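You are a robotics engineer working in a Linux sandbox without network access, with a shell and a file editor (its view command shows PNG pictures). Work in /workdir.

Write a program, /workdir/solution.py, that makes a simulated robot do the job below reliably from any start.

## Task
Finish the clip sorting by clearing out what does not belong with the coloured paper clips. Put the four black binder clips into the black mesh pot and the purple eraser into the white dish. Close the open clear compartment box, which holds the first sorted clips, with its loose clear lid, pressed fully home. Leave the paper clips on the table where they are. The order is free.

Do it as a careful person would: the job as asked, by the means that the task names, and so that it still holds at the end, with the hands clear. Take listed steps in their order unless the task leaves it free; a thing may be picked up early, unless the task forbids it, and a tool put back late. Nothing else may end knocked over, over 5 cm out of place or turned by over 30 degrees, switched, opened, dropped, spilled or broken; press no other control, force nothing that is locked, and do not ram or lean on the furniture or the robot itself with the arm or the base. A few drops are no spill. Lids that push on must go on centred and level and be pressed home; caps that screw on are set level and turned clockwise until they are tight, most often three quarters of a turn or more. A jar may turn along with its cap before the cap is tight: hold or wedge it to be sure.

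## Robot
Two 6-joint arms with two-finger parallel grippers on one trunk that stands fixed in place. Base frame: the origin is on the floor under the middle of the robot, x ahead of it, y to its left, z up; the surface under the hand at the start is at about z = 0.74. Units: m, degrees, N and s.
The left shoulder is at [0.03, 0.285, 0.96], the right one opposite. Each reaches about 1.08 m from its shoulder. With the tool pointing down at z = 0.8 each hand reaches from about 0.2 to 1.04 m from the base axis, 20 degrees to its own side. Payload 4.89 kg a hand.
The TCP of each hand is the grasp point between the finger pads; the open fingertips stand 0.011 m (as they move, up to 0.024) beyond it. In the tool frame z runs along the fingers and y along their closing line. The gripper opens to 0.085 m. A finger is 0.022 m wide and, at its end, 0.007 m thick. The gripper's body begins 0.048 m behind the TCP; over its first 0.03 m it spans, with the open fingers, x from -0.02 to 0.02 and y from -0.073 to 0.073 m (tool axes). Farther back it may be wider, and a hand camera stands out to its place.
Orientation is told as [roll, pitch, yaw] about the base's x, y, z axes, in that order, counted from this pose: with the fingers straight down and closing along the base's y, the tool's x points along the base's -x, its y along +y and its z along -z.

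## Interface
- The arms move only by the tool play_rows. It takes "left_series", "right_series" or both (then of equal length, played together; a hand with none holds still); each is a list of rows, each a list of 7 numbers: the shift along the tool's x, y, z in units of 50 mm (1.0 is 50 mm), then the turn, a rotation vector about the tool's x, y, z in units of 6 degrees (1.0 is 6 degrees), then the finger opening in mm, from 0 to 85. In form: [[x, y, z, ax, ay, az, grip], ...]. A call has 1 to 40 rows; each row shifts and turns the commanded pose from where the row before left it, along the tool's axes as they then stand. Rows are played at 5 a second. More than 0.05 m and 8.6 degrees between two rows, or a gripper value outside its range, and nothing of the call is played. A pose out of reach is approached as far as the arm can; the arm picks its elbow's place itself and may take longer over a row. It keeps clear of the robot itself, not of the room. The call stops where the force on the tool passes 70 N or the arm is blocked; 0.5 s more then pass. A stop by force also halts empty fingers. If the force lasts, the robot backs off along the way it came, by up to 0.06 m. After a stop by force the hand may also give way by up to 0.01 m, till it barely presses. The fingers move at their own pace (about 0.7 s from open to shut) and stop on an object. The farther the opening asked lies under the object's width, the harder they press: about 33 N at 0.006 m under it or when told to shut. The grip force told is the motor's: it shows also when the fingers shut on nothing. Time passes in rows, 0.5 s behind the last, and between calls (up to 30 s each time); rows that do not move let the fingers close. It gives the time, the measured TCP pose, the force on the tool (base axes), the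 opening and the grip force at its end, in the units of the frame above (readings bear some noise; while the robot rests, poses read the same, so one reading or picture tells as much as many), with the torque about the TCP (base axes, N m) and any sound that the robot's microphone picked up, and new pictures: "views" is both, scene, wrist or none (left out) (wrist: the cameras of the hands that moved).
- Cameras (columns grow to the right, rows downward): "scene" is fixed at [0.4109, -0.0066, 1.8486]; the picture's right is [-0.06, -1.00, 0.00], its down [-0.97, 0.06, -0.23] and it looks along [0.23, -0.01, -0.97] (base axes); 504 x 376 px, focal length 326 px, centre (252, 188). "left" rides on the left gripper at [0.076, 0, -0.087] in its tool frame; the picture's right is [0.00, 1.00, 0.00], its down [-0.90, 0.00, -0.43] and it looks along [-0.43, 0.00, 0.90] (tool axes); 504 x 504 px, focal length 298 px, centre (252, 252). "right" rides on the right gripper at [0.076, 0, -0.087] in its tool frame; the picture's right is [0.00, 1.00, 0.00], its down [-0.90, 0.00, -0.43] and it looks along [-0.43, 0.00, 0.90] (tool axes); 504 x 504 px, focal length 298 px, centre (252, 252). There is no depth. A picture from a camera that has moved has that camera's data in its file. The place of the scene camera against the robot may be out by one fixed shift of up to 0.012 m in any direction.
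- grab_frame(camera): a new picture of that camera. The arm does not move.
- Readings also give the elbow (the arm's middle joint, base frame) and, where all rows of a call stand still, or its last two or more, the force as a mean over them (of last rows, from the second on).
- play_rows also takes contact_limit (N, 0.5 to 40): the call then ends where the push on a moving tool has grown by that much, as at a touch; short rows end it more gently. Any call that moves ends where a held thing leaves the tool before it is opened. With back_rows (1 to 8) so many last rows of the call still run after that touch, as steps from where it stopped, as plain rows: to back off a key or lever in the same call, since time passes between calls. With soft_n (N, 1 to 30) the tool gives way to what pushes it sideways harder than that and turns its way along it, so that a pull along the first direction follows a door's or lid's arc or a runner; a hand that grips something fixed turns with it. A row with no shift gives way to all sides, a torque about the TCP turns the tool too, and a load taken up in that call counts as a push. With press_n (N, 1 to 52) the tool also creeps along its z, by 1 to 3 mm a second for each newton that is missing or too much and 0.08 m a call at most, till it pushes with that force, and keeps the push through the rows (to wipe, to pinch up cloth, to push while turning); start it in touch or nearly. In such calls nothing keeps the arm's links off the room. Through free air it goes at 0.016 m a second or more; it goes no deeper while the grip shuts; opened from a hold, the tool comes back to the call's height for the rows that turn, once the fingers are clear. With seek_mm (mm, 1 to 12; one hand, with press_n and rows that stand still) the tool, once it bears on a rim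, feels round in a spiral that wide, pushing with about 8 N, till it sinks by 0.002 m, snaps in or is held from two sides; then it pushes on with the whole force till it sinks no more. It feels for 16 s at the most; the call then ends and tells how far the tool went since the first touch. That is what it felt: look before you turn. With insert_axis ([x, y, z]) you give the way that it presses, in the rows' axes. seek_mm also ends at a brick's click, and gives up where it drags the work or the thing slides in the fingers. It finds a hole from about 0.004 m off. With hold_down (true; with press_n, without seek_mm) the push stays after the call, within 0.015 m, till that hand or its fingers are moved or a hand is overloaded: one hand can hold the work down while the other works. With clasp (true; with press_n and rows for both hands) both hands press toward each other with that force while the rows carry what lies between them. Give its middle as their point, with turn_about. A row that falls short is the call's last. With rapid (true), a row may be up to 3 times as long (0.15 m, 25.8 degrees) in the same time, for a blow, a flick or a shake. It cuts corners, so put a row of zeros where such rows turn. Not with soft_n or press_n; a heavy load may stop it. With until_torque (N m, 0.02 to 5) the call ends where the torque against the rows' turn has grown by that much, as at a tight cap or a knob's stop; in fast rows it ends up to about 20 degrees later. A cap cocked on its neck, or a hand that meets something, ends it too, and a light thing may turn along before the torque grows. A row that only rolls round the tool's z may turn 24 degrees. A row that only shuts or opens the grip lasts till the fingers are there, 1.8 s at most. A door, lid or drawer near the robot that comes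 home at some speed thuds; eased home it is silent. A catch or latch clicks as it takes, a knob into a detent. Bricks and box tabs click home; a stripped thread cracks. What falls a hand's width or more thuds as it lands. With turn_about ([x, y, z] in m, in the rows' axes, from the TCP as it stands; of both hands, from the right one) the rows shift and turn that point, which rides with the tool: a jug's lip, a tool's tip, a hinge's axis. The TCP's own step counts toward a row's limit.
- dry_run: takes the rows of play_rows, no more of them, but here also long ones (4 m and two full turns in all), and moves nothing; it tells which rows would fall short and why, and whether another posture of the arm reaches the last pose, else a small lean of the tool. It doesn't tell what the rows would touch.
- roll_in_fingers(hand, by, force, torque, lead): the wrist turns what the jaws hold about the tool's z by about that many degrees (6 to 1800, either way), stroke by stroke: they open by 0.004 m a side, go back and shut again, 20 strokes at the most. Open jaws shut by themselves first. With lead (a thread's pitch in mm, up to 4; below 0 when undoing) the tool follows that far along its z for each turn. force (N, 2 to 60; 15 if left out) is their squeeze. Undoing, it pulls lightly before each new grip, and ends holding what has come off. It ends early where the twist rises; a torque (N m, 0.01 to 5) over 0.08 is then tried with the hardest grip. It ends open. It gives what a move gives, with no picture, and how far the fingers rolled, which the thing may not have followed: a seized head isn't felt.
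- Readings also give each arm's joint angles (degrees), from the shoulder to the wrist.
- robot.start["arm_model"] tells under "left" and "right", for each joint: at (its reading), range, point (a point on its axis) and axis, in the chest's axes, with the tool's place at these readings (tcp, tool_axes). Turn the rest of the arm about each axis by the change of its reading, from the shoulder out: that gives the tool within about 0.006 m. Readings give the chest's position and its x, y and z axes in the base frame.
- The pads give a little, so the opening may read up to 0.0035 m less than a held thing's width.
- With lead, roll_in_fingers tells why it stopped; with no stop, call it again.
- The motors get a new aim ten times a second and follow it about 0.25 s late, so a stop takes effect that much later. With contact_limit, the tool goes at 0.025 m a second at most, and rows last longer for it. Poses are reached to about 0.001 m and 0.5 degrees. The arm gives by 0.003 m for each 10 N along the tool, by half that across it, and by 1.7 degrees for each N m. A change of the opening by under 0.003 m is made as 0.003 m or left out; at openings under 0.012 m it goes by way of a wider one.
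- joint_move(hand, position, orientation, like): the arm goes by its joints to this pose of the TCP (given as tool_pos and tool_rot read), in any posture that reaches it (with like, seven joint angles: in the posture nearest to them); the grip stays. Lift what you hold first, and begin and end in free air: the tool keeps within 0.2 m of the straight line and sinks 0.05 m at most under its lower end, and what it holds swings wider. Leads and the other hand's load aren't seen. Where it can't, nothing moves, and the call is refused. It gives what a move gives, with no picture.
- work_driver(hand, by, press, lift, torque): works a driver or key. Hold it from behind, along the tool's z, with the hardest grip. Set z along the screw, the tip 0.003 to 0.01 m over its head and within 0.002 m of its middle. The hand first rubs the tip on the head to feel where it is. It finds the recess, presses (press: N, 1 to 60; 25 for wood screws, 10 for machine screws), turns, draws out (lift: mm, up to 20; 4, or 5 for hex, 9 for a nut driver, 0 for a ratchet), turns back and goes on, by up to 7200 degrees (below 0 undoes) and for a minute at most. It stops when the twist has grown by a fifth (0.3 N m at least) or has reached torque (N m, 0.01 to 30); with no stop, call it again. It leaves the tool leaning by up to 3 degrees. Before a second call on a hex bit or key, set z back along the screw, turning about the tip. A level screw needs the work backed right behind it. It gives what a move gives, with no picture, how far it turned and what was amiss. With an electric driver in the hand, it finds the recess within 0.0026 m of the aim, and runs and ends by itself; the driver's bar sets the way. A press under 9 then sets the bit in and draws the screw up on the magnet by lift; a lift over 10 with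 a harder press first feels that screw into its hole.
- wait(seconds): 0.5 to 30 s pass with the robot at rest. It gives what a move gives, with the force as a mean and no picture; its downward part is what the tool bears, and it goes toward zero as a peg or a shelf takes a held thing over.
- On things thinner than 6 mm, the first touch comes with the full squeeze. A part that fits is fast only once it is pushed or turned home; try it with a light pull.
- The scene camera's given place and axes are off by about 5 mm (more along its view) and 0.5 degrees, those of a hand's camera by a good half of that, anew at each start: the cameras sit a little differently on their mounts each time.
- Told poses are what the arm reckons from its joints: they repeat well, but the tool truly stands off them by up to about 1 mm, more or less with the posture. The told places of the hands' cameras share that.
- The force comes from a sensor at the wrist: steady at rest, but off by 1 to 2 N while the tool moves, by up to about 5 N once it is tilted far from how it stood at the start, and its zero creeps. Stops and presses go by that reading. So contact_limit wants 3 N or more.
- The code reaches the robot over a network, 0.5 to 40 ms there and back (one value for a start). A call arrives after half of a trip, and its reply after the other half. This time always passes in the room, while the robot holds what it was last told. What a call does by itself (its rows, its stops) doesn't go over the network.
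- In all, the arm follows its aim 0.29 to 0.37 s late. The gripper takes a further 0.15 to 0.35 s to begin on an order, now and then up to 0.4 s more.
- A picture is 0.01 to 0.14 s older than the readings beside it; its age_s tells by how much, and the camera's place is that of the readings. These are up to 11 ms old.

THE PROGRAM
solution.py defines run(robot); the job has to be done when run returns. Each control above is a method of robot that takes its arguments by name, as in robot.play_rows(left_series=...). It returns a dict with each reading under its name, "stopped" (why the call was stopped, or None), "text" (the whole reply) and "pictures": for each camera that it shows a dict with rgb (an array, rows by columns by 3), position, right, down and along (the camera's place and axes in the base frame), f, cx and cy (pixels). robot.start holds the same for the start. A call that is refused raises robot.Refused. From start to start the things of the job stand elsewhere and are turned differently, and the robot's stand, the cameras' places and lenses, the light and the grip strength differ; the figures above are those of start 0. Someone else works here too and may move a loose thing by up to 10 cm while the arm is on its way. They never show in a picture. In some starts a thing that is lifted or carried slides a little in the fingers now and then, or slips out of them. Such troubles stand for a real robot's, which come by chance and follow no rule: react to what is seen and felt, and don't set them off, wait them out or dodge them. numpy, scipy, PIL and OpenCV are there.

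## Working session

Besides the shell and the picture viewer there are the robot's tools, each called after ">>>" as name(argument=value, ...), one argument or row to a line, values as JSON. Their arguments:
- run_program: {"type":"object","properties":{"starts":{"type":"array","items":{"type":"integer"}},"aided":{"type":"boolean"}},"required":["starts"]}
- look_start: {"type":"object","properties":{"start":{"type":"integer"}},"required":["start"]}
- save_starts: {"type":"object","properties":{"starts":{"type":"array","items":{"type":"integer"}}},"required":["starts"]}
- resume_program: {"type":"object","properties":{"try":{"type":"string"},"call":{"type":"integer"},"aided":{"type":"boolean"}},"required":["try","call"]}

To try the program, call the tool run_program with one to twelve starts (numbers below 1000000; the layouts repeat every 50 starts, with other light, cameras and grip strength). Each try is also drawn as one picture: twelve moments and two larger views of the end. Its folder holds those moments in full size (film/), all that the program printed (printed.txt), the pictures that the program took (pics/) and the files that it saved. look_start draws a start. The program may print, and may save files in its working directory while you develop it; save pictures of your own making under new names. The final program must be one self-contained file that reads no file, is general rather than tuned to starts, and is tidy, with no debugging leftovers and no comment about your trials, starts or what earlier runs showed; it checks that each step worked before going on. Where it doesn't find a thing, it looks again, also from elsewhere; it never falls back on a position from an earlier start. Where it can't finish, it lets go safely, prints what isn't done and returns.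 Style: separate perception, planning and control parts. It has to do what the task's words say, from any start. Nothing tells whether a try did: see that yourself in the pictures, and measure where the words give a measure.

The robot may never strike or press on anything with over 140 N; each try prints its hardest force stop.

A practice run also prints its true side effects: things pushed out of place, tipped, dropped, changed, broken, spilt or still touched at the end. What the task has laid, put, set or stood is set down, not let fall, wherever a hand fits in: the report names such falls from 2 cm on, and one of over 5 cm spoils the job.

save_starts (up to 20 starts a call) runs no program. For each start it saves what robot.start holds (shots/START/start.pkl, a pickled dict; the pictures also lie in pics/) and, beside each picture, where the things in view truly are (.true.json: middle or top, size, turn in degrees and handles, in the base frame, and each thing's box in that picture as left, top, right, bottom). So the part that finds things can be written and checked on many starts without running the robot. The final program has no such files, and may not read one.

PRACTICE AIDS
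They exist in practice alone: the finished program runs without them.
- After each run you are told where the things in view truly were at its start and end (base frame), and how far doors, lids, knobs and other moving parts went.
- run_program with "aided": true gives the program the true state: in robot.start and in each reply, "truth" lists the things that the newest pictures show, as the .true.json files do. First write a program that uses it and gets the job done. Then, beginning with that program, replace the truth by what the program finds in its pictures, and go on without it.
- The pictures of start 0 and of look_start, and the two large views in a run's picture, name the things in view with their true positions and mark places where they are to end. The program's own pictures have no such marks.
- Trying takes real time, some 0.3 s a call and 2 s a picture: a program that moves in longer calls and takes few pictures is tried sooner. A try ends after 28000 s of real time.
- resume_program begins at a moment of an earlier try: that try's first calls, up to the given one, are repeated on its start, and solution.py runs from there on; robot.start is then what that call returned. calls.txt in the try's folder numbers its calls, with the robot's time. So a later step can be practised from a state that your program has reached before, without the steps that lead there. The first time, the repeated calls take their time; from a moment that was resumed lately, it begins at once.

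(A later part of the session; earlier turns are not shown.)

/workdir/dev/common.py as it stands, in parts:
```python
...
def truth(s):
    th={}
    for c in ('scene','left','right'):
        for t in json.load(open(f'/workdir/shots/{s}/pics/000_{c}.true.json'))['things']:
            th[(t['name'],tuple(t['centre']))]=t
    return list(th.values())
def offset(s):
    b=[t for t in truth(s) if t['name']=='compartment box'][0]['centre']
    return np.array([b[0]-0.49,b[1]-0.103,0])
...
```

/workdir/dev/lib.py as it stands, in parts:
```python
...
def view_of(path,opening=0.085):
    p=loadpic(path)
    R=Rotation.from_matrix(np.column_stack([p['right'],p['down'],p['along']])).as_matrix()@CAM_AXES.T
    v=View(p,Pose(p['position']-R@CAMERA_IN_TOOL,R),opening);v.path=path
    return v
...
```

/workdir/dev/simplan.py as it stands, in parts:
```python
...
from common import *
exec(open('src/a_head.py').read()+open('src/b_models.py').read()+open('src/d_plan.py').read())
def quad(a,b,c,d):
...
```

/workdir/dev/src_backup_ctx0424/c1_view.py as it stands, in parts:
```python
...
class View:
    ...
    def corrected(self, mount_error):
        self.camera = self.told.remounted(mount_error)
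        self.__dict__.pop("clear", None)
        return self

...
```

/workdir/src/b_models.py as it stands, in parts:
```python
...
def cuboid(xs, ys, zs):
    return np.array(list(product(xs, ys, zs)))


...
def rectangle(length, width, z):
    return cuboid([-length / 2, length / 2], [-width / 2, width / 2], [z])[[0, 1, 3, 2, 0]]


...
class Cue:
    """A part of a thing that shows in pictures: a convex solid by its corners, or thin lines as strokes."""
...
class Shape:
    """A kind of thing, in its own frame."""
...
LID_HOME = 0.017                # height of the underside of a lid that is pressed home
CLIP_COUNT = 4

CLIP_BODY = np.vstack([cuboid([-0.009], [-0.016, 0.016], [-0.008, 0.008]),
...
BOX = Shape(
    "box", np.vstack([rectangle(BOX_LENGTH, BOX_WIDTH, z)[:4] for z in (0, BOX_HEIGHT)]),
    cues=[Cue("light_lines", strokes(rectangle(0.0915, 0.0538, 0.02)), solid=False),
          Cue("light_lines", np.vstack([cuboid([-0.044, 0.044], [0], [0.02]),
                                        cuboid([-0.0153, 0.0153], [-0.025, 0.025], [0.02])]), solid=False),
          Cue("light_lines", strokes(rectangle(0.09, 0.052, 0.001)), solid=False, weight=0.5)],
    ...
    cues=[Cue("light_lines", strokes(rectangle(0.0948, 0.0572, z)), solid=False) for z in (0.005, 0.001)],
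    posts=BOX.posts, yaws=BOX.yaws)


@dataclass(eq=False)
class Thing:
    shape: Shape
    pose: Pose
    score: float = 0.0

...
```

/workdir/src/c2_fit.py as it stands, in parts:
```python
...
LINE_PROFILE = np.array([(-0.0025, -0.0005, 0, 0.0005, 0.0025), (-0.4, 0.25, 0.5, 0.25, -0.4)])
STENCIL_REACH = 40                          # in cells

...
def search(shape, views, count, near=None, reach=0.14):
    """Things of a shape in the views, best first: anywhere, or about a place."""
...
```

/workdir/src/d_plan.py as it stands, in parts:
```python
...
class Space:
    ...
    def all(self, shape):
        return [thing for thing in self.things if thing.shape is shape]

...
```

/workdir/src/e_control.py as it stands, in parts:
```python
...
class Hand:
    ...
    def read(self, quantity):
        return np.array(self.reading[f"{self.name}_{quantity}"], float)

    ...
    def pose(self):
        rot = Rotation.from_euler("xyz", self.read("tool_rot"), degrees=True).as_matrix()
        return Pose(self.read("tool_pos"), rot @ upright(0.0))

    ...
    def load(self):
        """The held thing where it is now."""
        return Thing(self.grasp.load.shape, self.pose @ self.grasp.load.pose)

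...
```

View /workdir/runs/060_start416/film.png

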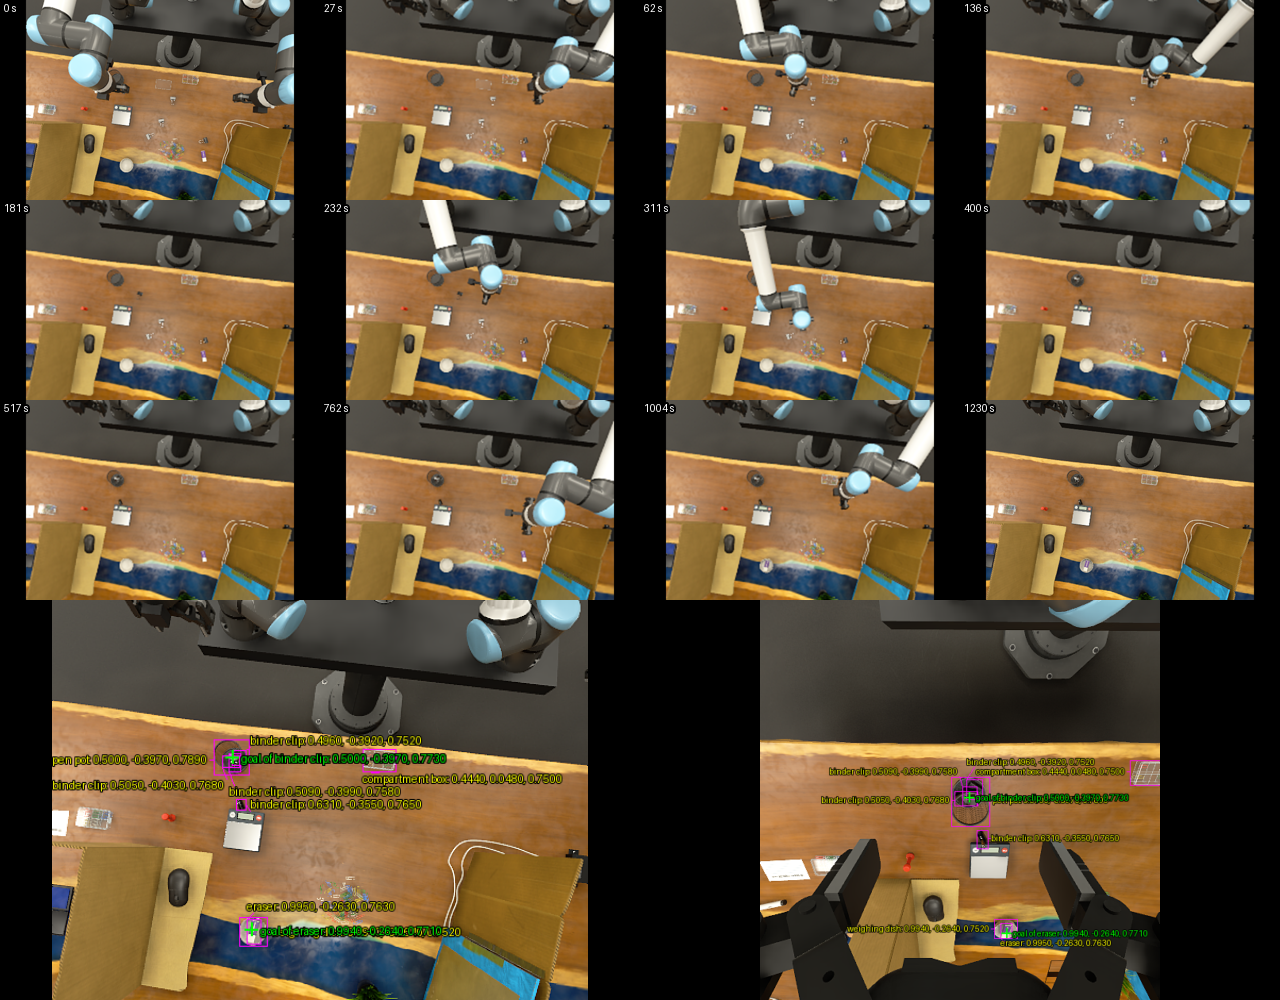

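```bash
cd /workdir; sed -n '311,330p;451,468p' runs/060_start416/log.txt | cut -c1-240; python3 -c "
from PIL import Image
ims=[Image.open(f'runs/060_start416/pics/{n}_right.png') for n in ('238','240','287','380')]
W=Image.new('RGB',(756*2,756*2))
for i,m in enumerate(ims): W.paste(m.resize((756,756),Image.BICUBIC),((i%2)*756,(i//2)*756))
W.save('view/potlow.png')"; cat src/c3_table.py; sed -n 300,483p src/d_plan.py
```

```text
plan_pick binder clip 0.71 [0.6333, -0.3581, 0.749] [-63.6, -90.0, 0.0] -> side -1.0 w0.016 c0.0/0.0 axis[ 0.  0. -1.] relay None slide None 0.1s
plan_path [[0.67, -0.34, 0.93]] 0.2s
  #202 t490.0 r rows33  [0.6692, -0.3398, 0.9273] [0.0, -0.1, -153.4] w0.0851 F[1.6, 0.4, 0.8] M[-0.05, 0.22, 0.02]  
  #203 pic right
search pot [([0.5, -0.4], 0.78)] 0.0s
find_again pot 0.78 [0.5034, -0.3964, 0.74] [0.0, 0.0, 0.0] moved [ 2.7 -0.5  0. ] 0.1s
  #204 t495.0 r rows21 {'contact_limit': 4.0} [0.6339, -0.3578, 0.8727] [0.0, -0.1, -153.4] w0.0851 F[0.7, 0.3, 0.4] M[-0.04, 0.09, 0.02]  
  #205 pic right
search pot [([0.5, -0.4], 0.62)] 0.0s
find_again pot 0.62 [0.5044, -0.3957, 0.74] [0.0, 0.0, 0.0] moved [3.7 0.2 0. ] 0.1s
  #206 t499.6 r rows19 {'contact_limit': 4.0} [0.6338, -0.358, 0.8114] [0.0, -0.1, -153.4] w0.0851 F[1.3, 0.2, 1.0] M[-0.02, 0.19, 0.02]  
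  #207 pic right
search binder clip [([0.63, -0.36], 0.7)] 1.6s
find_again binder clip 0.70 [0.6321, -0.3578, 0.749] [-62.2, -90.0, 0.0] moved [-1.1  0.2  0. ] 1.7s
  #208 t502.6 r rows3  [0.6332, -0.3582, 0.7924] [0.0, -0.1, -152.2] w0.0319 F[0.4, -0.5, 0.5] M[0.09, 0.03, 0.0]  
  #209 t504.8 r rows13 {'contact_limit': 4.0} [0.6327, -0.3583, 0.7803] [0.0, -0.1, -152.2] w0.0319 F[1.3, 0.7, 1.8] M[-0.11, 0.17, 0.01] stopped in row 8 (right hand): the force on the tool changed by as much as was asked; the  
SETBACK a finger met something beside the binder clip
  #210 t506.3 r rows2  [0.6327, -0.3583, 0.7803] [0.0, -0.1, -152.2] w0.0369 F[1.3, 0.7, 0.8] M[-0.11, 0.18, 0.01]  
  #211 t509.9 r rows15  [0.6326, -0.3579, 0.8979] [0.0, -0.1, -152.2] w0.0369 F[0.6, 0.7, -0.1] M[-0.1, 0.08, -0.02]  
plan_path [[0.34, -0.42, 1.2]] 0.2s
plan_pick binder clip 0.71 [0.6335, -0.3581, 0.749] [-63.3, -90.0, 0.0] -> side -1.0 w0.032 c0.0/0.0 axis[ 0.  0. -1.] relay None slide None 0.1s
plan_path [[0.52, -0.19, 0.98], [0.59, -0.31, 0.98], [0.65, -0.39, 0.93]] 0.2s
  #290 t722.1 r rows38  [0.6518, -0.3933, 0.9281] [-0.3, 0.3, 116.9] w0.0851 F[0.4, 1.4, 0.4] M[-0.2, 0.06, 0.02]  
  #291 pic right
search pot [([0.5, -0.4], 0.77)] 0.0s
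find_again pot 0.77 [0.5014, -0.3977, 0.74] [0.0, 0.0, 0.0] moved [ 0.7 -1.6  0. ] 0.1s
  #292 t727.1 r rows21 {'contact_limit': 4.0} [0.6345, -0.3581, 0.8731] [-0.3, 0.4, 117.0] w0.0851 F[1.1, 0.9, 0.7] M[-0.1, 0.15, 0.01]  
  #293 pic right
search pot [([0.5, -0.4], 0.64)] 0.0s
find_again pot 0.64 [0.5022, -0.3979, 0.74] [0.0, 0.0, 0.0] moved [ 1.4 -1.7  0. ] 0.1s
  #294 t731.7 r rows19 {'contact_limit': 4.0} [0.6347, -0.3572, 0.812] [-0.3, 0.4, 117.0] w0.0851 F[0.6, 1.3, 0.9] M[-0.17, 0.09, 0.03]  
  #295 pic right
search binder clip [([0.63, -0.36], 0.75)] 1.7s
find_again binder clip 0.76 [0.6317, -0.3566, 0.749] [-58.3, -90.0, 0.0] moved [-1.7  1.6  0. ] 1.8s
  #296 t734.8 r rows3  [0.6326, -0.3566, 0.7929] [-0.2, 0.3, 121.8] w0.0481 F[0.7, 0.7, 0.5] M[-0.1, 0.11, 0.01]  
  #297 t737.1 r rows13 {'contact_limit': 4.0} [0.6326, -0.3563, 0.778] [-0.3, 0.3, 121.8] w0.0481 F[0.7, 0.8, 1.6] M[-0.14, 0.12, 0.01] stopped in row 9 (right hand): the force on the tool changed by as much as was asked; the  
SETBACK a finger met something beside the binder clip
  #298 t738.6 r rows2  [0.6326, -0.3563, 0.778] [-0.3, 0.3, 121.8] w0.0532 F[0.9, 1.2, 1.0] M[-0.15, 0.14, 0.01]  
ROOM_CELL, ROOM_POINTS = 5 * CELL, MAP_POINTS[::5, ::5]
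TALLEST = 0.44                              # nothing on the table is taken to be taller
GRAIN_BLEED = 0.035                         # how far matching grain seems to go on past the foot of a tall thing


@dataclass
class TableMap:
    """What a survey tells of the table, on a grid of ROOM_CELL."""
    room: np.ndarray            # signed distance to where tall things may stand
    bare: np.ndarray            # distance to the nearest untracked thing on the table, or to its edge

    @staticmethod
    def cells(points):
        """Grid coordinates of points, one array for each axis."""
        return np.moveaxis((points[..., :2] - MAP_CORNER) / ROOM_CELL, -1, 0)

    def unmark(self, things):
        """Leaves out what is tracked by itself."""
        free = self.bare > 0
        for *xy, radius, _ in (post for thing in things for post in thing.posts()):
            free |= np.linalg.norm(ROOM_POINTS[..., :2] - xy, axis=2) < radius + 0.012
        self.bare = ndimage.distance_transform_edt(free) * ROOM_CELL

    def bare_around(self, points):
        return ndimage.map_coordinates(self.bare, self.cells(points), order=1)

    def room_around(self, points):
        aside = ndimage.map_coordinates(self.room, self.cells(points), order=1, mode="nearest")
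        return box_distance(aside, points[..., 2] - TABLE - TALLEST)


def map_table(surveys):
    """Maps the table from each camera's views.

    Where two views agree on the grain, they see the table's top, and both lines of sight to it are free.
    So is the robot's own place in front of the table. Small gaps in between are taken for low things.
    """
    tops = np.full(ROOM_POINTS.shape[:2], np.inf)
    top_seen, plain, sightings = np.zeros((3, *tops.shape))
    shares = np.linspace(0, 1, 80)[:, None, None]
    for views in surveys:
        grains = [view.grain(1.0) for view in views]
        agreed = np.zeros((len(views), *tops.shape), bool)
        for i, j in combinations(range(len(views)), 2):
            if np.linalg.norm(views[i].camera.pose.pos - views[j].camera.pose.pos) > 0.1:
                alike = likeness(grains[i], grains[j], 7)[::5, ::5] > 0.5
                agreed[[i, j]] |= ndimage.binary_opening(alike, iterations=2)
        for view, (_, seen), sure in zip(views, grains, agreed):
            rays = (ROOM_POINTS[sure] * (1 - shares) + view.camera.pose.pos * shares).reshape(-1, 3)
            np.minimum.at(tops, tuple(np.int32(TableMap.cells(rays).round())), rays[:, 2] - TABLE)
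            marks = np.maximum.reduce([view.colourless, view.white, view.purple, view.light_lines])
            plain += (seen * (cv2.dilate(view.from_above(marks), disc(2)) < 0.6))[::5, ::5]
            sightings += seen[::5, ::5]
            top_seen += sure
    top_seen = ndimage.binary_fill_holes(ndimage.binary_closing(top_seen > 0, iterations=2))
    bare = ndimage.distance_transform_edt(top_seen & (plain > 0.5 * sightings)) * ROOM_CELL
    front = np.median(top_seen.argmax(0)[top_seen.any(0)]) if top_seen.any() else 0
    tops[:int(front) + 6] = 0
    unknown = tops > 0.25
    tall = ndimage.binary_propagation(ndimage.binary_opening(unknown, disc(6)), mask=unknown)
    room = ndimage.distance_transform_edt(~tall) - ndimage.distance_transform_edt(tall)
    return TableMap(room * ROOM_CELL - GRAIN_BLEED, bare)



def free_spot(arms, space, near):
    """A bare place on the table that all the arms reach with ease, as close to a point as may be."""
    pos = MAP_POINTS[::10, ::10].reshape(-1, 3) + 0.025 * UP
    pos = pos[space.bare_under(pos) > 0.03]
    if not len(pos):
        return None
    cost = shortfall(space.bare_under(pos), 0.07, 0.012) + 4 * np.linalg.norm(pos[:, :2] - near, axis=1)
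    for arm in arms:
        cost += stay_cost(arm, space, pos, upright(np.zeros(len(pos))), FULL_OPENING)
    return pos[cost.argmin(), :2] if np.isfinite(cost.min()) else None


@dataclass
class Plan:
    grasp: Grasp = None
    cost: float = np.inf
    relay_spot: np.ndarray = None       # where the thing is set down for a new grasp, if it has to be
    slide: np.ndarray = None            # the shift by which it is drawn under the shut fingers, if it has to be


def best_plan(options, deliver):
    best = Plan()
    for grasp in sorted(options, key=lambda grasp: grasp.cost):
        if grasp.cost >= best.cost:
            break
        best = min(best, Plan(grasp, grasp.cost + deliver(grasp)[1]), key=lambda plan: plan.cost)
    return best


def plan_transfer(arms, space, thing, deliver, may_relay=True):
    """The best way to take a thing to its goal: with one grasp, or with two by way of a free spot."""
    space = space.without(thing)
    propped = thing.shape is LID and thing.pose.pos[2] > TABLE + 0.003
    around = space.without(*space.all(BOX)) if propped else space
    options = [grasp for arm in arms for grasp in (lid_grasps if thing.shape is LID else grasps)(arm, around, thing)]
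    direct = Plan() if propped else best_plan(options, lambda grasp: deliver(space, grasp))
    spot = free_spot(arms, space, thing.xy) if may_relay and direct.cost > RELAY_COST else None
    if spot is None:
        return direct
    first = best_plan(options, lambda grasp: onto_table(space, grasp, spot))
    if first.cost + RELAY_COST >= direct.cost:
        return direct
    laid = Thing(thing.shape, onto_table(space, first.grasp, spot)[0] @ first.grasp.load.pose)
    total = first.cost + RELAY_COST + plan_transfer(arms, space, laid, deliver, may_relay=False).cost
    return Plan(first.grasp, total, spot) if total < direct.cost else direct


def slide_shifts(space, thing):
    """The shift to each of six sides that best draws a thing onto bare table, and its cost.

    Fingertips that go down a sloping top slip off and leave the thing behind.
    """
    shifts = SLIDE * yawed(ALL_YAWS)[:, :, 0]
    shares = np.linspace(0, 1, 6)[:, None]
    tracks = np.pad(shares[..., None] * shifts, ((0, 0), (0, 0), (0, 1)))[:, :, None]
    gaps = [space.gap(np.pad(thing.points, ((0, 0), (0, 1))) + track) for track in tracks]
    posts = np.array(thing.posts())
    bare = (space.table.bare_around(posts + tracks) - posts[:, 2]).min(2)
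    cost = (shortfall(np.min(gaps, axis=0), np.minimum(gaps[0], 0.01), 0.001) + shortfall(gaps[-1], 0.06, 0.03)
            + shortfall(bare, np.minimum(0.06 * shares, 0.03), 0.004).max(0))
    cost[shifts @ thing.pose.rot @ thing.shape.downhill > 0] = np.inf
    sides = np.split(np.arange(len(shifts)), 6)
    best = [side[np.argmin(cost[side] + 0.01 * abs(side - side.mean()))] for side in sides]
    return list(zip(shifts[best], cost[best]))


def plan_slides(arms, space, thing):
    """Ways to draw a low thing over the table. The shut fingers lean, so that one edge bears on its middle."""
    if thing.points[:, 2].max() > TABLE + 0.025:
        return []
    leans = np.outer([-1, 1], np.radians([18, 27, 36, 45])).ravel()
    rot, lean, tip = leaning(ALL_YAWS[::2], leans, np.radians([-20, 0, 20]))
    tips = carried(finger_balls(0.0), np.zeros((len(rot), 3)), rot)
    lowest = tips[..., 2:3] < tips[..., 2:3].min(1, keepdims=True) + 0.001
    touch = (tips[..., :3] * lowest).sum(1) / lowest.sum(1) - 0.004 * UP
    pos = np.array([*thing.xy, thing.points[:, 2].max()]) - touch
    slant = (lean ** 2 + 2 * tip ** 2) / np.radians(40) ** 2
    plans = []
    for arm in arms:
        at_start = reach_cost(arm, space, pos, rot, 0.0)
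        for shift, crowding in slide_shifts(space, thing):
            at_end = stay_cost(arm, space, pos + shift, rot, 0.0)
            pose, cost = cheapest(pos, rot, np.maximum(at_start, at_end) + slant + crowding)
            grasp = Grasp(arm, pose, 0.0, cost, Thing(thing.shape, pose.inverse() @ thing.pose))
            plans.append(Plan(grasp, cost, slide=shift))
    return plans


def plan_pick(arms, space, thing, deliver, slides_in_vain):
    """What to do first with a thing: take it as it lies, or draw it to where it is taken more easily."""
    best, around = plan_transfer(arms, space, thing, deliver), space.without(thing)
    slide_cost = SLIDE_COST * 3 ** min(slides_in_vain, 3)
    slides = plan_slides(arms, around, thing) if best.cost > slide_cost else []
    for plan in sorted(slides, key=lambda plan: plan.cost):
        plan.cost += slide_cost
        if plan.cost < best.cost:
            plan.cost += plan_transfer(arms, around, Thing(thing.shape, thing.pose.shifted(plan.slide)), deliver).cost
            best = min(best, plan, key=lambda plan: plan.cost)
    return best


def between(arm, start, goal, shares):
    """Places and axes on the way between two poses. The wrist rolls the way that stays within its range."""
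    pos, rot = np.array([start.pos, goal.pos]), np.array([start.rot, goal.rot])
    mix = np.column_stack([1 - shares, shares])
    return mix @ pos, arm.rotation(mix @ pos, unit(mix @ rot[:, :, 2]), mix @ arm.roll(pos, rot))


def path_cost(arm, space, keys, fingers, loaded):
    """Short paths are preferred, well clear of the pot; loads are carried low, over bare table."""
    shares = np.linspace(0.1, 1, 10)
    pos, rot = map(np.concatenate, zip(*(between(arm, a, b, shares) for a, b in zip(keys, keys[1:]))))
    crowding = pose_cost(arm, space, pos, rot, fingers, finger_room=0.018).clip(0, 1000)
    rate = np.full(len(pos), 3.0)
    start = keys[0].pos
    for pot in space.all(POT):
        berth = POT_BERTH if start[2] > RIM else min(POT_BERTH, np.linalg.norm(start[:2] - pot.xy) - 0.001)
        rate += 20 * (np.linalg.norm(pos[:, :2] - pot.xy, axis=1) < berth) * (pos[:, 2] < OVER_RIM)
    if loaded:
        rate += 20 * shortfall(space.bare_under(pos).clip(0), 0.04, 0.04) + 15 * (pos[:, 2] - TABLE)
    steps = np.diff(pos, axis=0, prepend=start[None]) * [1, 1, 0.3]
    return crowding.max() + crowding.mean() + rate @ np.linalg.norm(steps, axis=1)


def plan_path(arm, space, start, goal, opening, grasp=None):
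    """Poses that lead to a goal: straight, or by two points between which the wrist turns."""
    fingers = np.vstack([finger_balls(opening)] + ([grasp.load_balls] if grasp else []))
    line = (goal.pos - start.pos) * [1, 1, 0]
    aside = np.cross(UP, line) / (np.linalg.norm(line) + 0.01)
    inward = unit((arm.base * [1, 0, 0] - start.pos - line / 2) * [1, 1, 0])
    detours = [k * aside for k in (0, -0.08, 0.08, -0.16, 0.16)] + [0.1 * inward, 0.2 * inward]
    ends = np.array([start.pos, goal.pos])
    rots = np.array([start.rot, goal.rot])
    rolls = arm.roll(ends, rots)
    paths = [[start, goal]]
    profiles = [(shares, (height, height)) for shares, height in product([(0, 1), (0.3, 0.7)], TRAVEL_HEIGHTS)]
    profiles += [((share, share + 0.12), (0, goal.pos[2] - TABLE)) for share in (0.3, 0.5)]
    for (shares, heights), detour in product(profiles, detours):
        vias = start.pos + np.outer(shares, line) + detour
        vias[:, 2] = np.maximum(TABLE + np.array(heights), ends[:, 2].min())
        paths.append([start, *map(Pose, vias, arm.rotation(vias, rots[:, :, 2], rolls)), goal])
    return min(paths, key=lambda keys: path_cost(arm, space, keys, fingers, grasp is not None))[1:]


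def timed(arm, start, goal, longest_shift, widest_turn):
    """Poses, one for each row, that ease from start to goal."""
    rot = between(arm, start, goal, np.linspace(0, 1, 13))[1]
    swing = 12 * max(angle_between(a, b) for a, b in zip(rot, rot[1:]))
    count = int(np.ceil(1.5 * max(np.linalg.norm(goal.pos - start.pos) / longest_shift, swing / widest_turn, 1e-3)))
    time = np.arange(1, count + 1) / count
    return [Pose(*pose) for pose in zip(*between(arm, start, goal, time ** 2 * (3 - 2 * time)))]


def beside_pot(space, goal):
    """Whether a pose lies under the pot's rim and within its berth."""
    return goal.pos[2] < RIM and any(np.linalg.norm(goal.pos[:2] - pot.xy) < POT_BERTH for pot in space.all(POT))


def lookout(arm, space, goal):
    """A pose over a goal from which the camera sees as much as may be of what the hand will come down on."""
    pos = np.array([[*goal.pos[:2], ABOVE_ALL], [*goal.apply([0.04, 0, 0])[:2], ABOVE_ALL + 0.03]])
    rot = np.array([goal.rot, goal.rot])
    return cheapest(pos, rot, pose_cost(arm, space, pos, rot, finger_balls(FULL_OPENING)) + [1, 0])[0]


def overview(x, y, height, yaw=0.0, lean=0.0):
    return Pose(np.array([x, y, TABLE + height]), upright(np.radians(yaw)) @ turn([0, np.radians(lean), 0]))


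def survey_poses(side, round_):
    """Poses from which one hand sees its half of the table from all sides; they differ from round to round."""
    ahead, inward = [(0, 0), (0.03, 0.06), (-0.04, 0.03)][round_ % 3]
    wide = [overview(0.40, 0.36 * side, 0.48), overview(0.56, 0.32 * side, 0.48)]
    close = [(0.62, 0.13, 0.34, 0, 0), (0.79, 0.11, 0.34, 0, 0), (0.84, 0.11, 0.34, 0, -15),
             (0.72, 0.11, 0.36, 90, 0), (0.54, 0.14, 0.24, -80, 0), (0.43, 0.16, 0.34, 0, 0)]
    return wide + [overview(x + ahead, (y - inward) * side, height, yaw * side, lean)
                   for x, y, height, yaw, lean in close]


def parked(side):
    return overview(0.34, 0.42 * side, 0.46)
```

View /workdir/view/potlow.png

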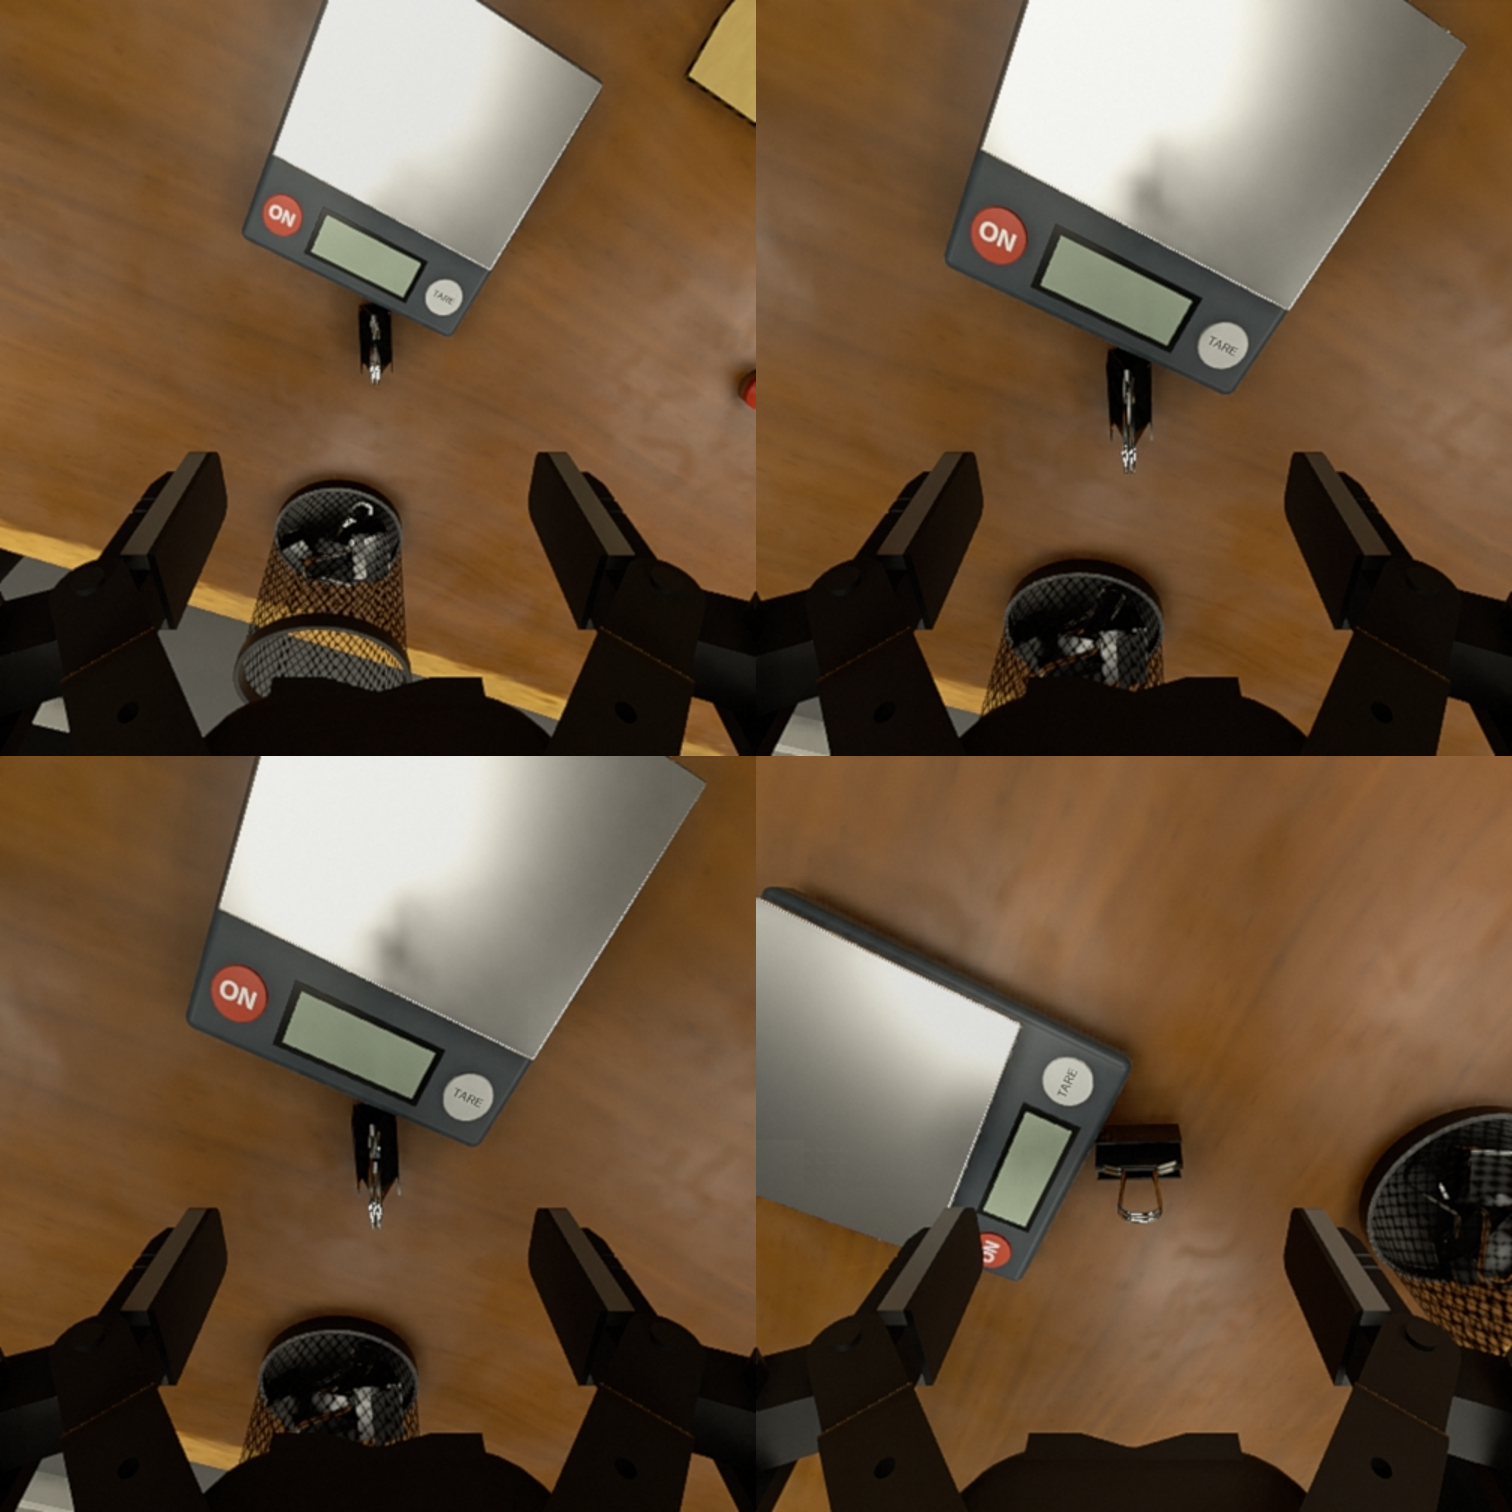

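```bash
cd /workdir; sed -n '95,104p;249,258p' runs/060_start416/log.txt | cut -c1-260; cat dev/droplog.py; cat dev/common.py; python3 - <<'E'
import json,glob
for f in sorted(glob.glob('shots/*/pics/*scene.true.json'))[:3]:
    for t in json.load(open(f)):
        if 'scale' in t['name'] or 'key' in t['name']: print(t)
E
ls dev/maps | head -5; ls shots | wc -l; cat dev/x_drop2.py
```

```text
  #63 t159.3 r rows3  [0.5711, -0.0414, 0.7932] [-0.2, -0.3, -175.6] w0.0481 F[1.1, 0.2, 0.4] M[-0.03, 0.14, 0.0]  
  #64 t162.6 r rows13 {'contact_limit': 4.0} [0.5708, -0.0414, 0.767] [-0.2, -0.3, -175.6] w0.0481 F[0.7, 0.1, 0.9] M[-0.03, 0.08, 0.02]  
  #65 t164.8 r rows2  [0.5708, -0.0414, 0.767] [-0.2, -0.3, -175.6] w0.0319 F[0.6, 0.0, 1.2] M[-0.02, 0.06, 0.02]  
  #66 t166.7 r rows6  [0.5709, -0.0412, 0.8125] [-0.2, -0.3, -175.6] w0.0319 F[0.2, 0.0, 0.1] M[-0.01, 0.03, 0.0]  
  #67 pic right
find_in_hand binder clip 0.92 [0.5685, -0.042, 0.7929] [4.1, 7.5, -0.0] slid [-0.2  0.6 -0.5] [0.  0.5 0.4] 0.1s
plan_path [[0.55, -0.15, 0.81], [0.54, -0.19, 0.88], [0.49, -0.39, 0.88]] 0.2s
  #68 t171.1 r rows23  [0.5158, -0.2841, 0.8852] [-0.3, -0.3, 156.9] w0.0228 F[0.6, 0.3, 0.5] M[-0.05, 0.1, 0.01] stopped in row 17 (right hand): the held thing left the tool; the commanded pose is now th ['heard: thud']
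SETBACK the binder clip slipped from the fingers
  #69 t172.3 r rows2  [0.5157, -0.2843, 0.8852] [-0.2, -0.3, 156.9] w0.0279 F[0.6, 0.4, -0.3] M[-0.06, 0.11, 0.02]  
  #160 t378.5 r rows3  [0.8012, 0.1728, 0.7921] [-0.3, 40.0, -66.9] w0.0481 F[-0.3, 1.5, 0.3] M[-0.19, -0.06, 0.07]  
  #161 t381.7 r rows13 {'contact_limit': 4.0} [0.8017, 0.1728, 0.766] [-0.3, 40.0, -66.9] w0.0481 F[-0.5, 2.1, 0.5] M[-0.31, -0.09, 0.07]  
  #162 t384.0 r rows2  [0.8018, 0.1728, 0.766] [-0.3, 39.9, -66.9] w0.0319 F[-0.2, 1.9, 0.2] M[-0.26, -0.06, 0.08]  
  #163 t385.9 r rows6  [0.8026, 0.1734, 0.8111] [-0.3, 40.0, -66.9] w0.0319 F[-0.8, 1.7, 0.5] M[-0.25, -0.12, 0.0]  
  #164 pic right
find_in_hand binder clip 0.96 [0.7988, 0.1835, 0.7935] [-66.2, 8.1, 0.2] slid [ 1.5  1.5 -0.8] [-0.   0.1 -0.3] 0.2s
plan_path [[0.65, -0.11, 0.81], [0.62, -0.17, 0.89], [0.5, -0.39, 0.89]] 0.2s
  #165 t393.3 r rows39  [0.5739, -0.2502, 0.8897] [0.0, 0.1, -80.4] w0.0207 F[1.4, -0.4, 0.3] M[0.08, 0.19, -0.01] stopped in row 32 (right hand): the held thing left the tool; the commanded pose is now th ['heard: thud']
SETBACK the binder clip slipped from the fingers
  #166 t394.4 r rows2  [0.574, -0.25, 0.8897] [0.0, 0.1, -80.4] w0.026 F[1.0, 0.3, 0.3] M[-0.03, 0.14, 0.0]  
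import sys,re
for run in sys.argv[1:]:
    print('==',run);L=open(f'runs/{run}/log.txt').read().split('\n');on=False;k=0;lastt=''
    for i,l in enumerate(L):
        if 'truth box lid' in l: lastt=l.strip()[14:]
        if 'truth compartment' in l: lastb=l.strip()[22:]
        if l.startswith('DROP'): print(l)
        if l.startswith('SETBACK') and 'dropped' not in l: print('   ',l)
        if l.startswith('find_again lid') and ', 0.74]' not in l or (l.startswith('find_again lid') and 'relay [' in ''.join(x for x in L[i-12:i] if x.startswith('plan_pick'))):
            print('   lid',lastt,'box',lastb,'| fit',l[15:].split(' moved')[0])
            out=[]
            for m in L[i+1:i+9]:
                g=re.match(r"  #(\d+) t\S+ (\w) rows\d+ (\{.*?\})? \[(.*?)\] \[(.*?)\] w(\S+) F\[(.*?)\] M\[.*?\] ?(stopped)?",m)
                if g: out.append(f"#{g[1]} z{g[4].split(', ')[2]} w{g[6]} Fz{g[7].split(', ')[2]}{' STOP' if g[8] else ''}")
            print('       ',' | '.join(out[1:5]))
        if l.startswith('find_in_hand') and float(l.split()[2])<0.6: print('    low',l[:90],lastt)
import json,pickle,numpy as np,cv2,os
def start(s): return pickle.load(open(f'/workdir/shots/{s}/start.pkl','rb'))
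def truth(s):
    th={}
    for c in ('scene','left','right'):
        for t in json.load(open(f'/workdir/shots/{s}/pics/000_{c}.true.json'))['things']:
            th[(t['name'],tuple(t['centre']))]=t
    return list(th.values())
def offset(s):
    b=[t for t in truth(s) if t['name']=='compartment box'][0]['centre']
    return np.array([b[0]-0.49,b[1]-0.103,0])
def proj(p,P):
    d=np.asarray(P,float)-p['position']
    z=d@p['along']
    return np.stack([p['cx']+p['f']*(d@p['right'])/z,p['cy']+p['f']*(d@p['down'])/z],-1)
def ray(p,uv):
    uv=np.asarray(uv,float)
    return p['along']+((uv[...,0:1]-p['cx'])*p['right']+(uv[...,1:2]-p['cy'])*p['down'])/p['f']
def ortho(p,x0,x1,y0,y1,res,z=0.74):
    xs=np.arange(x1,x0,-res);ys=np.arange(y1,y0,-res)
    X,Y=np.meshgrid(xs,ys,indexing='ij')
    uv=proj(p,np.stack([X,Y,np.full_like(X,z)],-1)).astype(np.float32)-0.5
    return cv2.remap(p['rgb'],uv[...,0],uv[...,1],cv2.INTER_CUBIC)
def loadpic(path):
    p={k:(np.array(v) if isinstance(v,list) else v) for k,v in json.load(open(path[:-4]+'.json')).items()}
    p['rgb']=cv2.imread(path)[...,::-1].copy()
    return p
from dataclasses import replace
028_start123.pkl
028_start124.pkl
028_start125.pkl
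028_start128.pkl
028_start129.pkl
50

class _End(Exception): pass
_n=[0]
def _drop(self,lid):
    box=self.space.one(BOX);hand=self.pick(lid,onto_box)
    if _n[0]>=len(_SPEC): raise _End
    goal=onto_box(self.space,hand.grasp)[0];back,side=_SPEC[_n[0]];_n[0]+=1
    self.travel(hand,goal.shifted(np.array([side,-back,0.028])));hand.grasp=None
    hand.set_opening(0.085);hand.rise(0.06);_L('DROP',back,side);hand.look()
    raise Setback('dropped')
Job.close_box=_drop
Job.candidates0=Job.candidates
Job.candidates=lambda s,sh,v,c: s.candidates0(sh,v,c) if sh in(BOX,LID,POT) or s.surveys==1 else []
MOST_SETBACKS=20;MOST_STEPS=40
Job.clip_into_pot=Job.eraser_into_dish=lambda s,t:s.space.things.remove(t)
_run2=run
def run(robot):
    try:_run2(robot)
    except _End: pass
_SPEC=[(0.001,0.008),(0.004,0.004),(0.0,-0.009),(0.008,0.001),(0.03,0.006),(0.0,0.0),(0.002,0.015),(0.015,-0.005)]Traceback (most recent call last):
  File "<stdin>", line 4, in <module>
TypeError: string indices must be integers, not 'str'
```

```bash
cd /workdir/dev; python3 - <<'E'
from common import *
import re,glob,ast
seen=0
for s in range(50):
    for t in truth(s):
        if ('scale' in t['name'] or 'key' in t['name']) and seen<4: print(s,t);seen+=1
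print(sorted({(tuple((np.array(t['centre'])-offset(s)).round(3)),t.get('yaw')) for s in range(50) for t in truth(s) if 'scale' in t['name']}))
out=[]
for log in sorted(glob.glob('/workdir/runs/0[2-6]*/log.txt')):
    L=open(log).read().split('\n');prev=None;held=None
    for i,l in enumerate(L):
        if l.startswith('STOCK'):
            st=[]
            for m in L[i+1:i+12]:
                g=re.match(r"    (binder clip|eraser|lid|pot) (\S+) (\[.*?\]) (\[.*?\])",m)
                if g: st.append((g[1],np.array(ast.literal_eval(g[3])),ast.literal_eval(g[4])))
                if 'alike' in m: break
            if held:
                new=[t for t in st if t[0]==held[0] and all(np.linalg.norm(t[1]-p[1])>0.01 for p in prev if p[0]==t[0])]
                pot=[t for t in st if t[0]=='pot']
                if new: out.append((log[14:-8],held[0],round(held[1][2],2),round(np.linalg.norm(new[0][1][:2]-held[1][:2]),3),round(new[0][2][1]),round(abs(new[0][2][2]))))
                else: out.append((log[14:-8],held[0],round(held[1][2],2),'gone; pot at %.3f'%np.linalg.norm(pot[0][1][:2]-held[1][:2]) if pot else ''))
            held=None;prev=st
        g=re.match(r"SETBACK the (.*) slipped",l)
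        if g:
            p=re.search(r"(\[[-\d., ]*\]) \[",L[i-1]);held=(g[1],np.array(ast.literal_eval(p[1])))
for k in ('binder clip','eraser','lid'):
    print(k,sorted([o[2:] for o in out if o[1]==k],key=str))
E
```

```text
0 {'name': 'tare key', 'centre': [0.718, -0.325, 0.757], 'handles': [[0.718, -0.325, 0.759]], 'moves': 'slides', 'axis': [0.0, 0.0, -1.0], 'now': -0.0, 'shut_open': [0.0, 0.002], 'box': [253, 209, 265, 220]}
0 {'name': 'power key', 'centre': [0.718, -0.245, 0.757], 'handles': [[0.718, -0.245, 0.759]], 'moves': 'slides', 'axis': [0.0, 0.0, -1.0], 'now': -0.0, 'shut_open': [0.0, 0.002], 'box': [308, 209, 320, 220]}
0 {'name': 'counting scale', 'centre': [0.76, -0.285, 0.751], 'size': [0.11, 0.12, 0.022], 'yaw': -90.0, 'tilt': 0, 'foot_top_z': [0.74, 0.761], 'box': [248, 200, 325, 275]}
1 {'name': 'power key', 'centre': [0.718, -0.245, 0.757], 'handles': [[0.718, -0.245, 0.759]], 'moves': 'slides', 'axis': [0.0, 0.0, -1.0], 'now': -0.0, 'shut_open': [0.0, 0.002], 'box': [211, 270, 221, 278]}
[((np.float64(0.76), np.float64(-0.285), np.float64(0.751)), -90.0)]
binder clip [(np.float64(0.81), 'gone; pot at 0.177'), (np.float64(0.81), np.float64(0.029), 8, 0), (np.float64(0.81), np.float64(0.045), 8, 0), (np.float64(0.81), np.float64(0.054), 8, 0), (np.float64(0.81), np.float64(0.055), 8, 0), (np.float64(0.84), 'gone; pot at 0.005'), (np.float64(0.84), 'gone; pot at 0.007'), (np.float64(0.85), np.float64(0.03), 8, 0), (np.float64(0.87), np.float64(0.06), 8, 0), (np.float64(0.88), 'gone; pot at 0.008'), (np.float64(0.88), 'gone; pot at 0.009'), (np.float64(0.88), np.float64(0.033), 8, 0), (np.float64(0.88), np.float64(0.079), 8, 0), (np.float64(0.88), np.float64(0.097), 8, 0), (np.float64(0.89), np.float64(0.056), 8, 0), (np.float64(0.89), np.float64(0.057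), 8, 0), (np.float64(0.89), np.float64(0.063), 8, 0), (np.float64(0.89), np.float64(0.066), 8, 0), (np.float64(0.89), np.float64(0.09), 8, 0), (np.float64(0.89), np.float64(0.095), 8, 0), (np.float64(0.89), np.float64(0.12), 8, 0), (np.float64(0.89), np.float64(0.123), -90, 0), (np.float64(0.89), np.float64(0.155), 8, 0), (np.float64(0.9), np.float64(0.075), 8, 0), (np.float64(0.9), np.float64(0.197), 8, 0)]
eraser [(np.float64(0.81), 'gone; pot at 0.339'), (np.float64(0.81), 'gone; pot at 0.394'), (np.float64(0.81), 'gone; pot at 0.413'), (np.float64(0.81), np.float64(0.014), 0, 0), (np.float64(0.81), np.float64(0.025), 0, 0), (np.float64(0.81), np.float64(0.038), 0, 0), (np.float64(0.81), np.float64(0.052), 0, 0), (np.float64(0.81), np.float64(0.059), 0, 0), (np.float64(0.81), np.float64(0.066), 0, 0), (np.float64(0.82), np.float64(0.052), 0, 0), (np.float64(0.82), np.float64(0.062), 0, 0), (np.float64(0.89), np.float64(0.022), 0, 90), (np.float64(0.9), np.float64(0.024), 0, 0), (np.float64(0.93), np.float64(0.024), 0, 0), (np.float64(0.98), np.float64(0.012), 0, 0), (np.float64(0.98), np.float64(0.035), 0, 0)]
lid [(np.float64(0.79), np.float64(0.002), 2, 3), (np.float64(0.79), np.float64(0.004), -2, 1), (np.float64(0.8), 'gone; pot at 0.151'), (np.float64(0.8), 'gone; pot at 0.305'), (np.float64(0.8), np.float64(0.009), -1, 2), (np.float64(0.8), np.float64(0.016), -14, 0), (np.float64(0.8), np.float64(0.018), 0, 0), (np.float64(0.8), np.float64(0.047), 0, 0), (np.float64(0.8), np.float64(0.054), 0, 0), (np.float64(0.8), np.float64(0.054), 0, 0), (np.float64(0.81), np.float64(0.01), 0, 3), (np.float64(0.81), np.float64(0.03), 1, 22), (np.float64(0.81), np.float64(0.037), 0, 0), (np.float64(0.81), np.float64(0.046), 3, 9)]
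```

```bash
cd /workdir; cp -r src dev/src_backup_v3b; python3 - <<'E'
def sub(f,a,b):
    s=open(f).read();assert s.count(a)==1,(f,a);open(f,'w').write(s.replace(a,b))
sub('src/b_models.py','''CLIP_COUNT = 4
''','''SCALE_LENGTH, SCALE_WIDTH, SCALE_HEIGHT = 0.12, 0.11, 0.021
CLIP_COUNT = 4
''')
sub('src/b_models.py','''    posts=BOX.posts, yaws=BOX.yaws)
''','''    posts=BOX.posts, yaws=BOX.yaws)
SCALE_BODY = np.vstack([rectangle(SCALE_LENGTH, SCALE_WIDTH, z)[:4] for z in (0, SCALE_HEIGHT)])
SCALE = Shape(
    "scale", SCALE_BODY, cues=[Cue("colourless", SCALE_BODY - [0, 0, 0.001])],
    posts=[(point, 0.017) for point in cuboid(np.linspace(-0.045, 0.045, 5), np.linspace(-0.04, 0.04, 5), [0])]
    + [(point, 0.007) for point in cuboid([-0.054, 0.054], [-0.049, 0.049], [0])],
    yaws=np.radians(np.arange(0, 180, 6)), uniform=True)
''')
sub('src/c2_fit.py','STENCIL_REACH = 40 ','STENCIL_REACH = 44 ')
E
cat >> dev/lib.py <<'E'
import pickle,os,re
def survey_views(run,k=0):
    """k-th survey of a trace run"""
    d='/workdir/runs/'+run;L=open(d+'/log.txt').read().split('\n')
    pics=sorted(f for f in glob.glob(d+'/pics/*.png') if not f.split('/')[-1].startswith('000'))
    idx=[i for i,l in enumerate(L) if ' pic ' in l];me=pickle.load(open(d+'/map.pkl','rb'))[2]
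    end=[i for i,l in enumerate(L) if l.startswith('STOCK')][k]
    fs=[f for f,i in zip(pics,idx) if i<end][-16:]
    return [view_of(f).corrected(me['right' in f]) for f in fs]
E
cd dev; cat > t55.py <<'E'
from lib import *
for d in sorted(glob.glob('/workdir/runs/0[56]*/map.pkl')):
    run=d.split('/')[-2]
    if run[:3] not in('056','059','060'): continue
    s=int(run.split('start')[1]);V=survey_views(run);t=time.time()
    F=search(SCALE,V,4);true=np.array([0.76,-0.285])+offset(s%50)[:2]
    print(run,[(((f.xy-true)*1000).round(1).tolist(),round(np.degrees(np.arctan2(f.pose.rot[1,0],f.pose.rot[0,0])),1),round(float(f.score),2)) for f in F],'%.1fs'%(time.time()-t),flush=True)
E
python3 t55.py
```

```text
056_start305 [([-0.5, 1.4], np.float64(-0.6), 0.97)] 1.4s
056_start342 [([-1.0, 0.2], np.float64(179.7), 0.97)] 1.3s
056_start352 [([-0.3, 1.7], np.float64(-0.2), 0.96), ([327.0, -34.8], np.float64(-3.4), 0.65)] 1.4s
056_start355 [([-0.4, 0.9], np.float64(-0.6), 0.96), ([322.3, -33.4], np.float64(84.5), 0.67)] 1.4s
056_start370 [([-0.1, 2.1], np.float64(179.2), 0.94)] 1.4s
056_start376 [([-1.8, -1.3], np.float64(-0.2), 0.96)] 1.3s
056_start377 [([-0.5, 1.7], np.float64(179.4), 0.96)] 1.4s
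056_start378 [([-1.1, 1.6], np.float64(-0.4), 0.87), ([320.0, -33.6], np.float64(86.7), 0.61)] 1.4s
056_start392 [([0.1, 1.1], np.float64(-0.8), 0.96)] 1.4s
056_start395 [([-2.2, 0.5], np.float64(179.3), 0.95)] 1.4s
059_start400 [([-0.2, -1.1], np.float64(0.0), 0.97)] 1.3s
059_start401 [([1.1, -0.2], np.float64(179.8), 0.97)] 1.4s
059_start403 [([0.1, -0.8], np.float64(-0.0), 0.96), ([322.4, -37.0], np.float64(84.5), 0.61)] 1.3s
059_start406 [([0.2, 1.0], np.float64(179.8), 0.96)] 1.4s
059_start407 [([-0.7, -0.0], np.float64(0.1), 0.98)] 1.4s
059_start409 [([0.4, 2.4], np.float64(179.9), 0.96)] 1.3s
060_start410 [([-0.6, -0.1], np.float64(-0.3), 0.96)] 1.4s
060_start411 [([1.9, -0.3], np.float64(0.4), 0.96)] 1.4s
060_start412 [([-0.6, -1.1], np.float64(-0.4), 0.96), ([327.2, -40.3], np.float64(173.9), 0.64)] 1.4s
060_start413 [([-1.1, -1.9], np.float64(179.9), 0.97)] 1.3s
060_start414 [([1.5, 1.0], np.float64(-0.3), 0.97), ([325.4, -28.0], np.float64(84.8), 0.67)] 1.5s
060_start415 [([0.9, -0.7], np.float64(-0.1), 0.91), ([325.7, -34.8], np.float64(84.5), 0.74)] 1.5s
060_start416 [([0.8, 1.7], np.float64(179.4), 0.96), ([323.6, -31.3], np.float64(84.1), 0.63)] 1.5s
060_start417 [([0.9, 2.2], np.float64(0.2), 0.96), ([326.0, -35.6], np.float64(175.6), 0.67)] 1.5s
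060_start418 [([-0.1, 0.7], np.float64(-0.5), 0.94), ([323.9, -28.7], np.float64(84.0), 0.65)] 1.5s
060_start419 [([-1.0, 1.3], np.float64(-0.2), 0.96)] 1.4s
```

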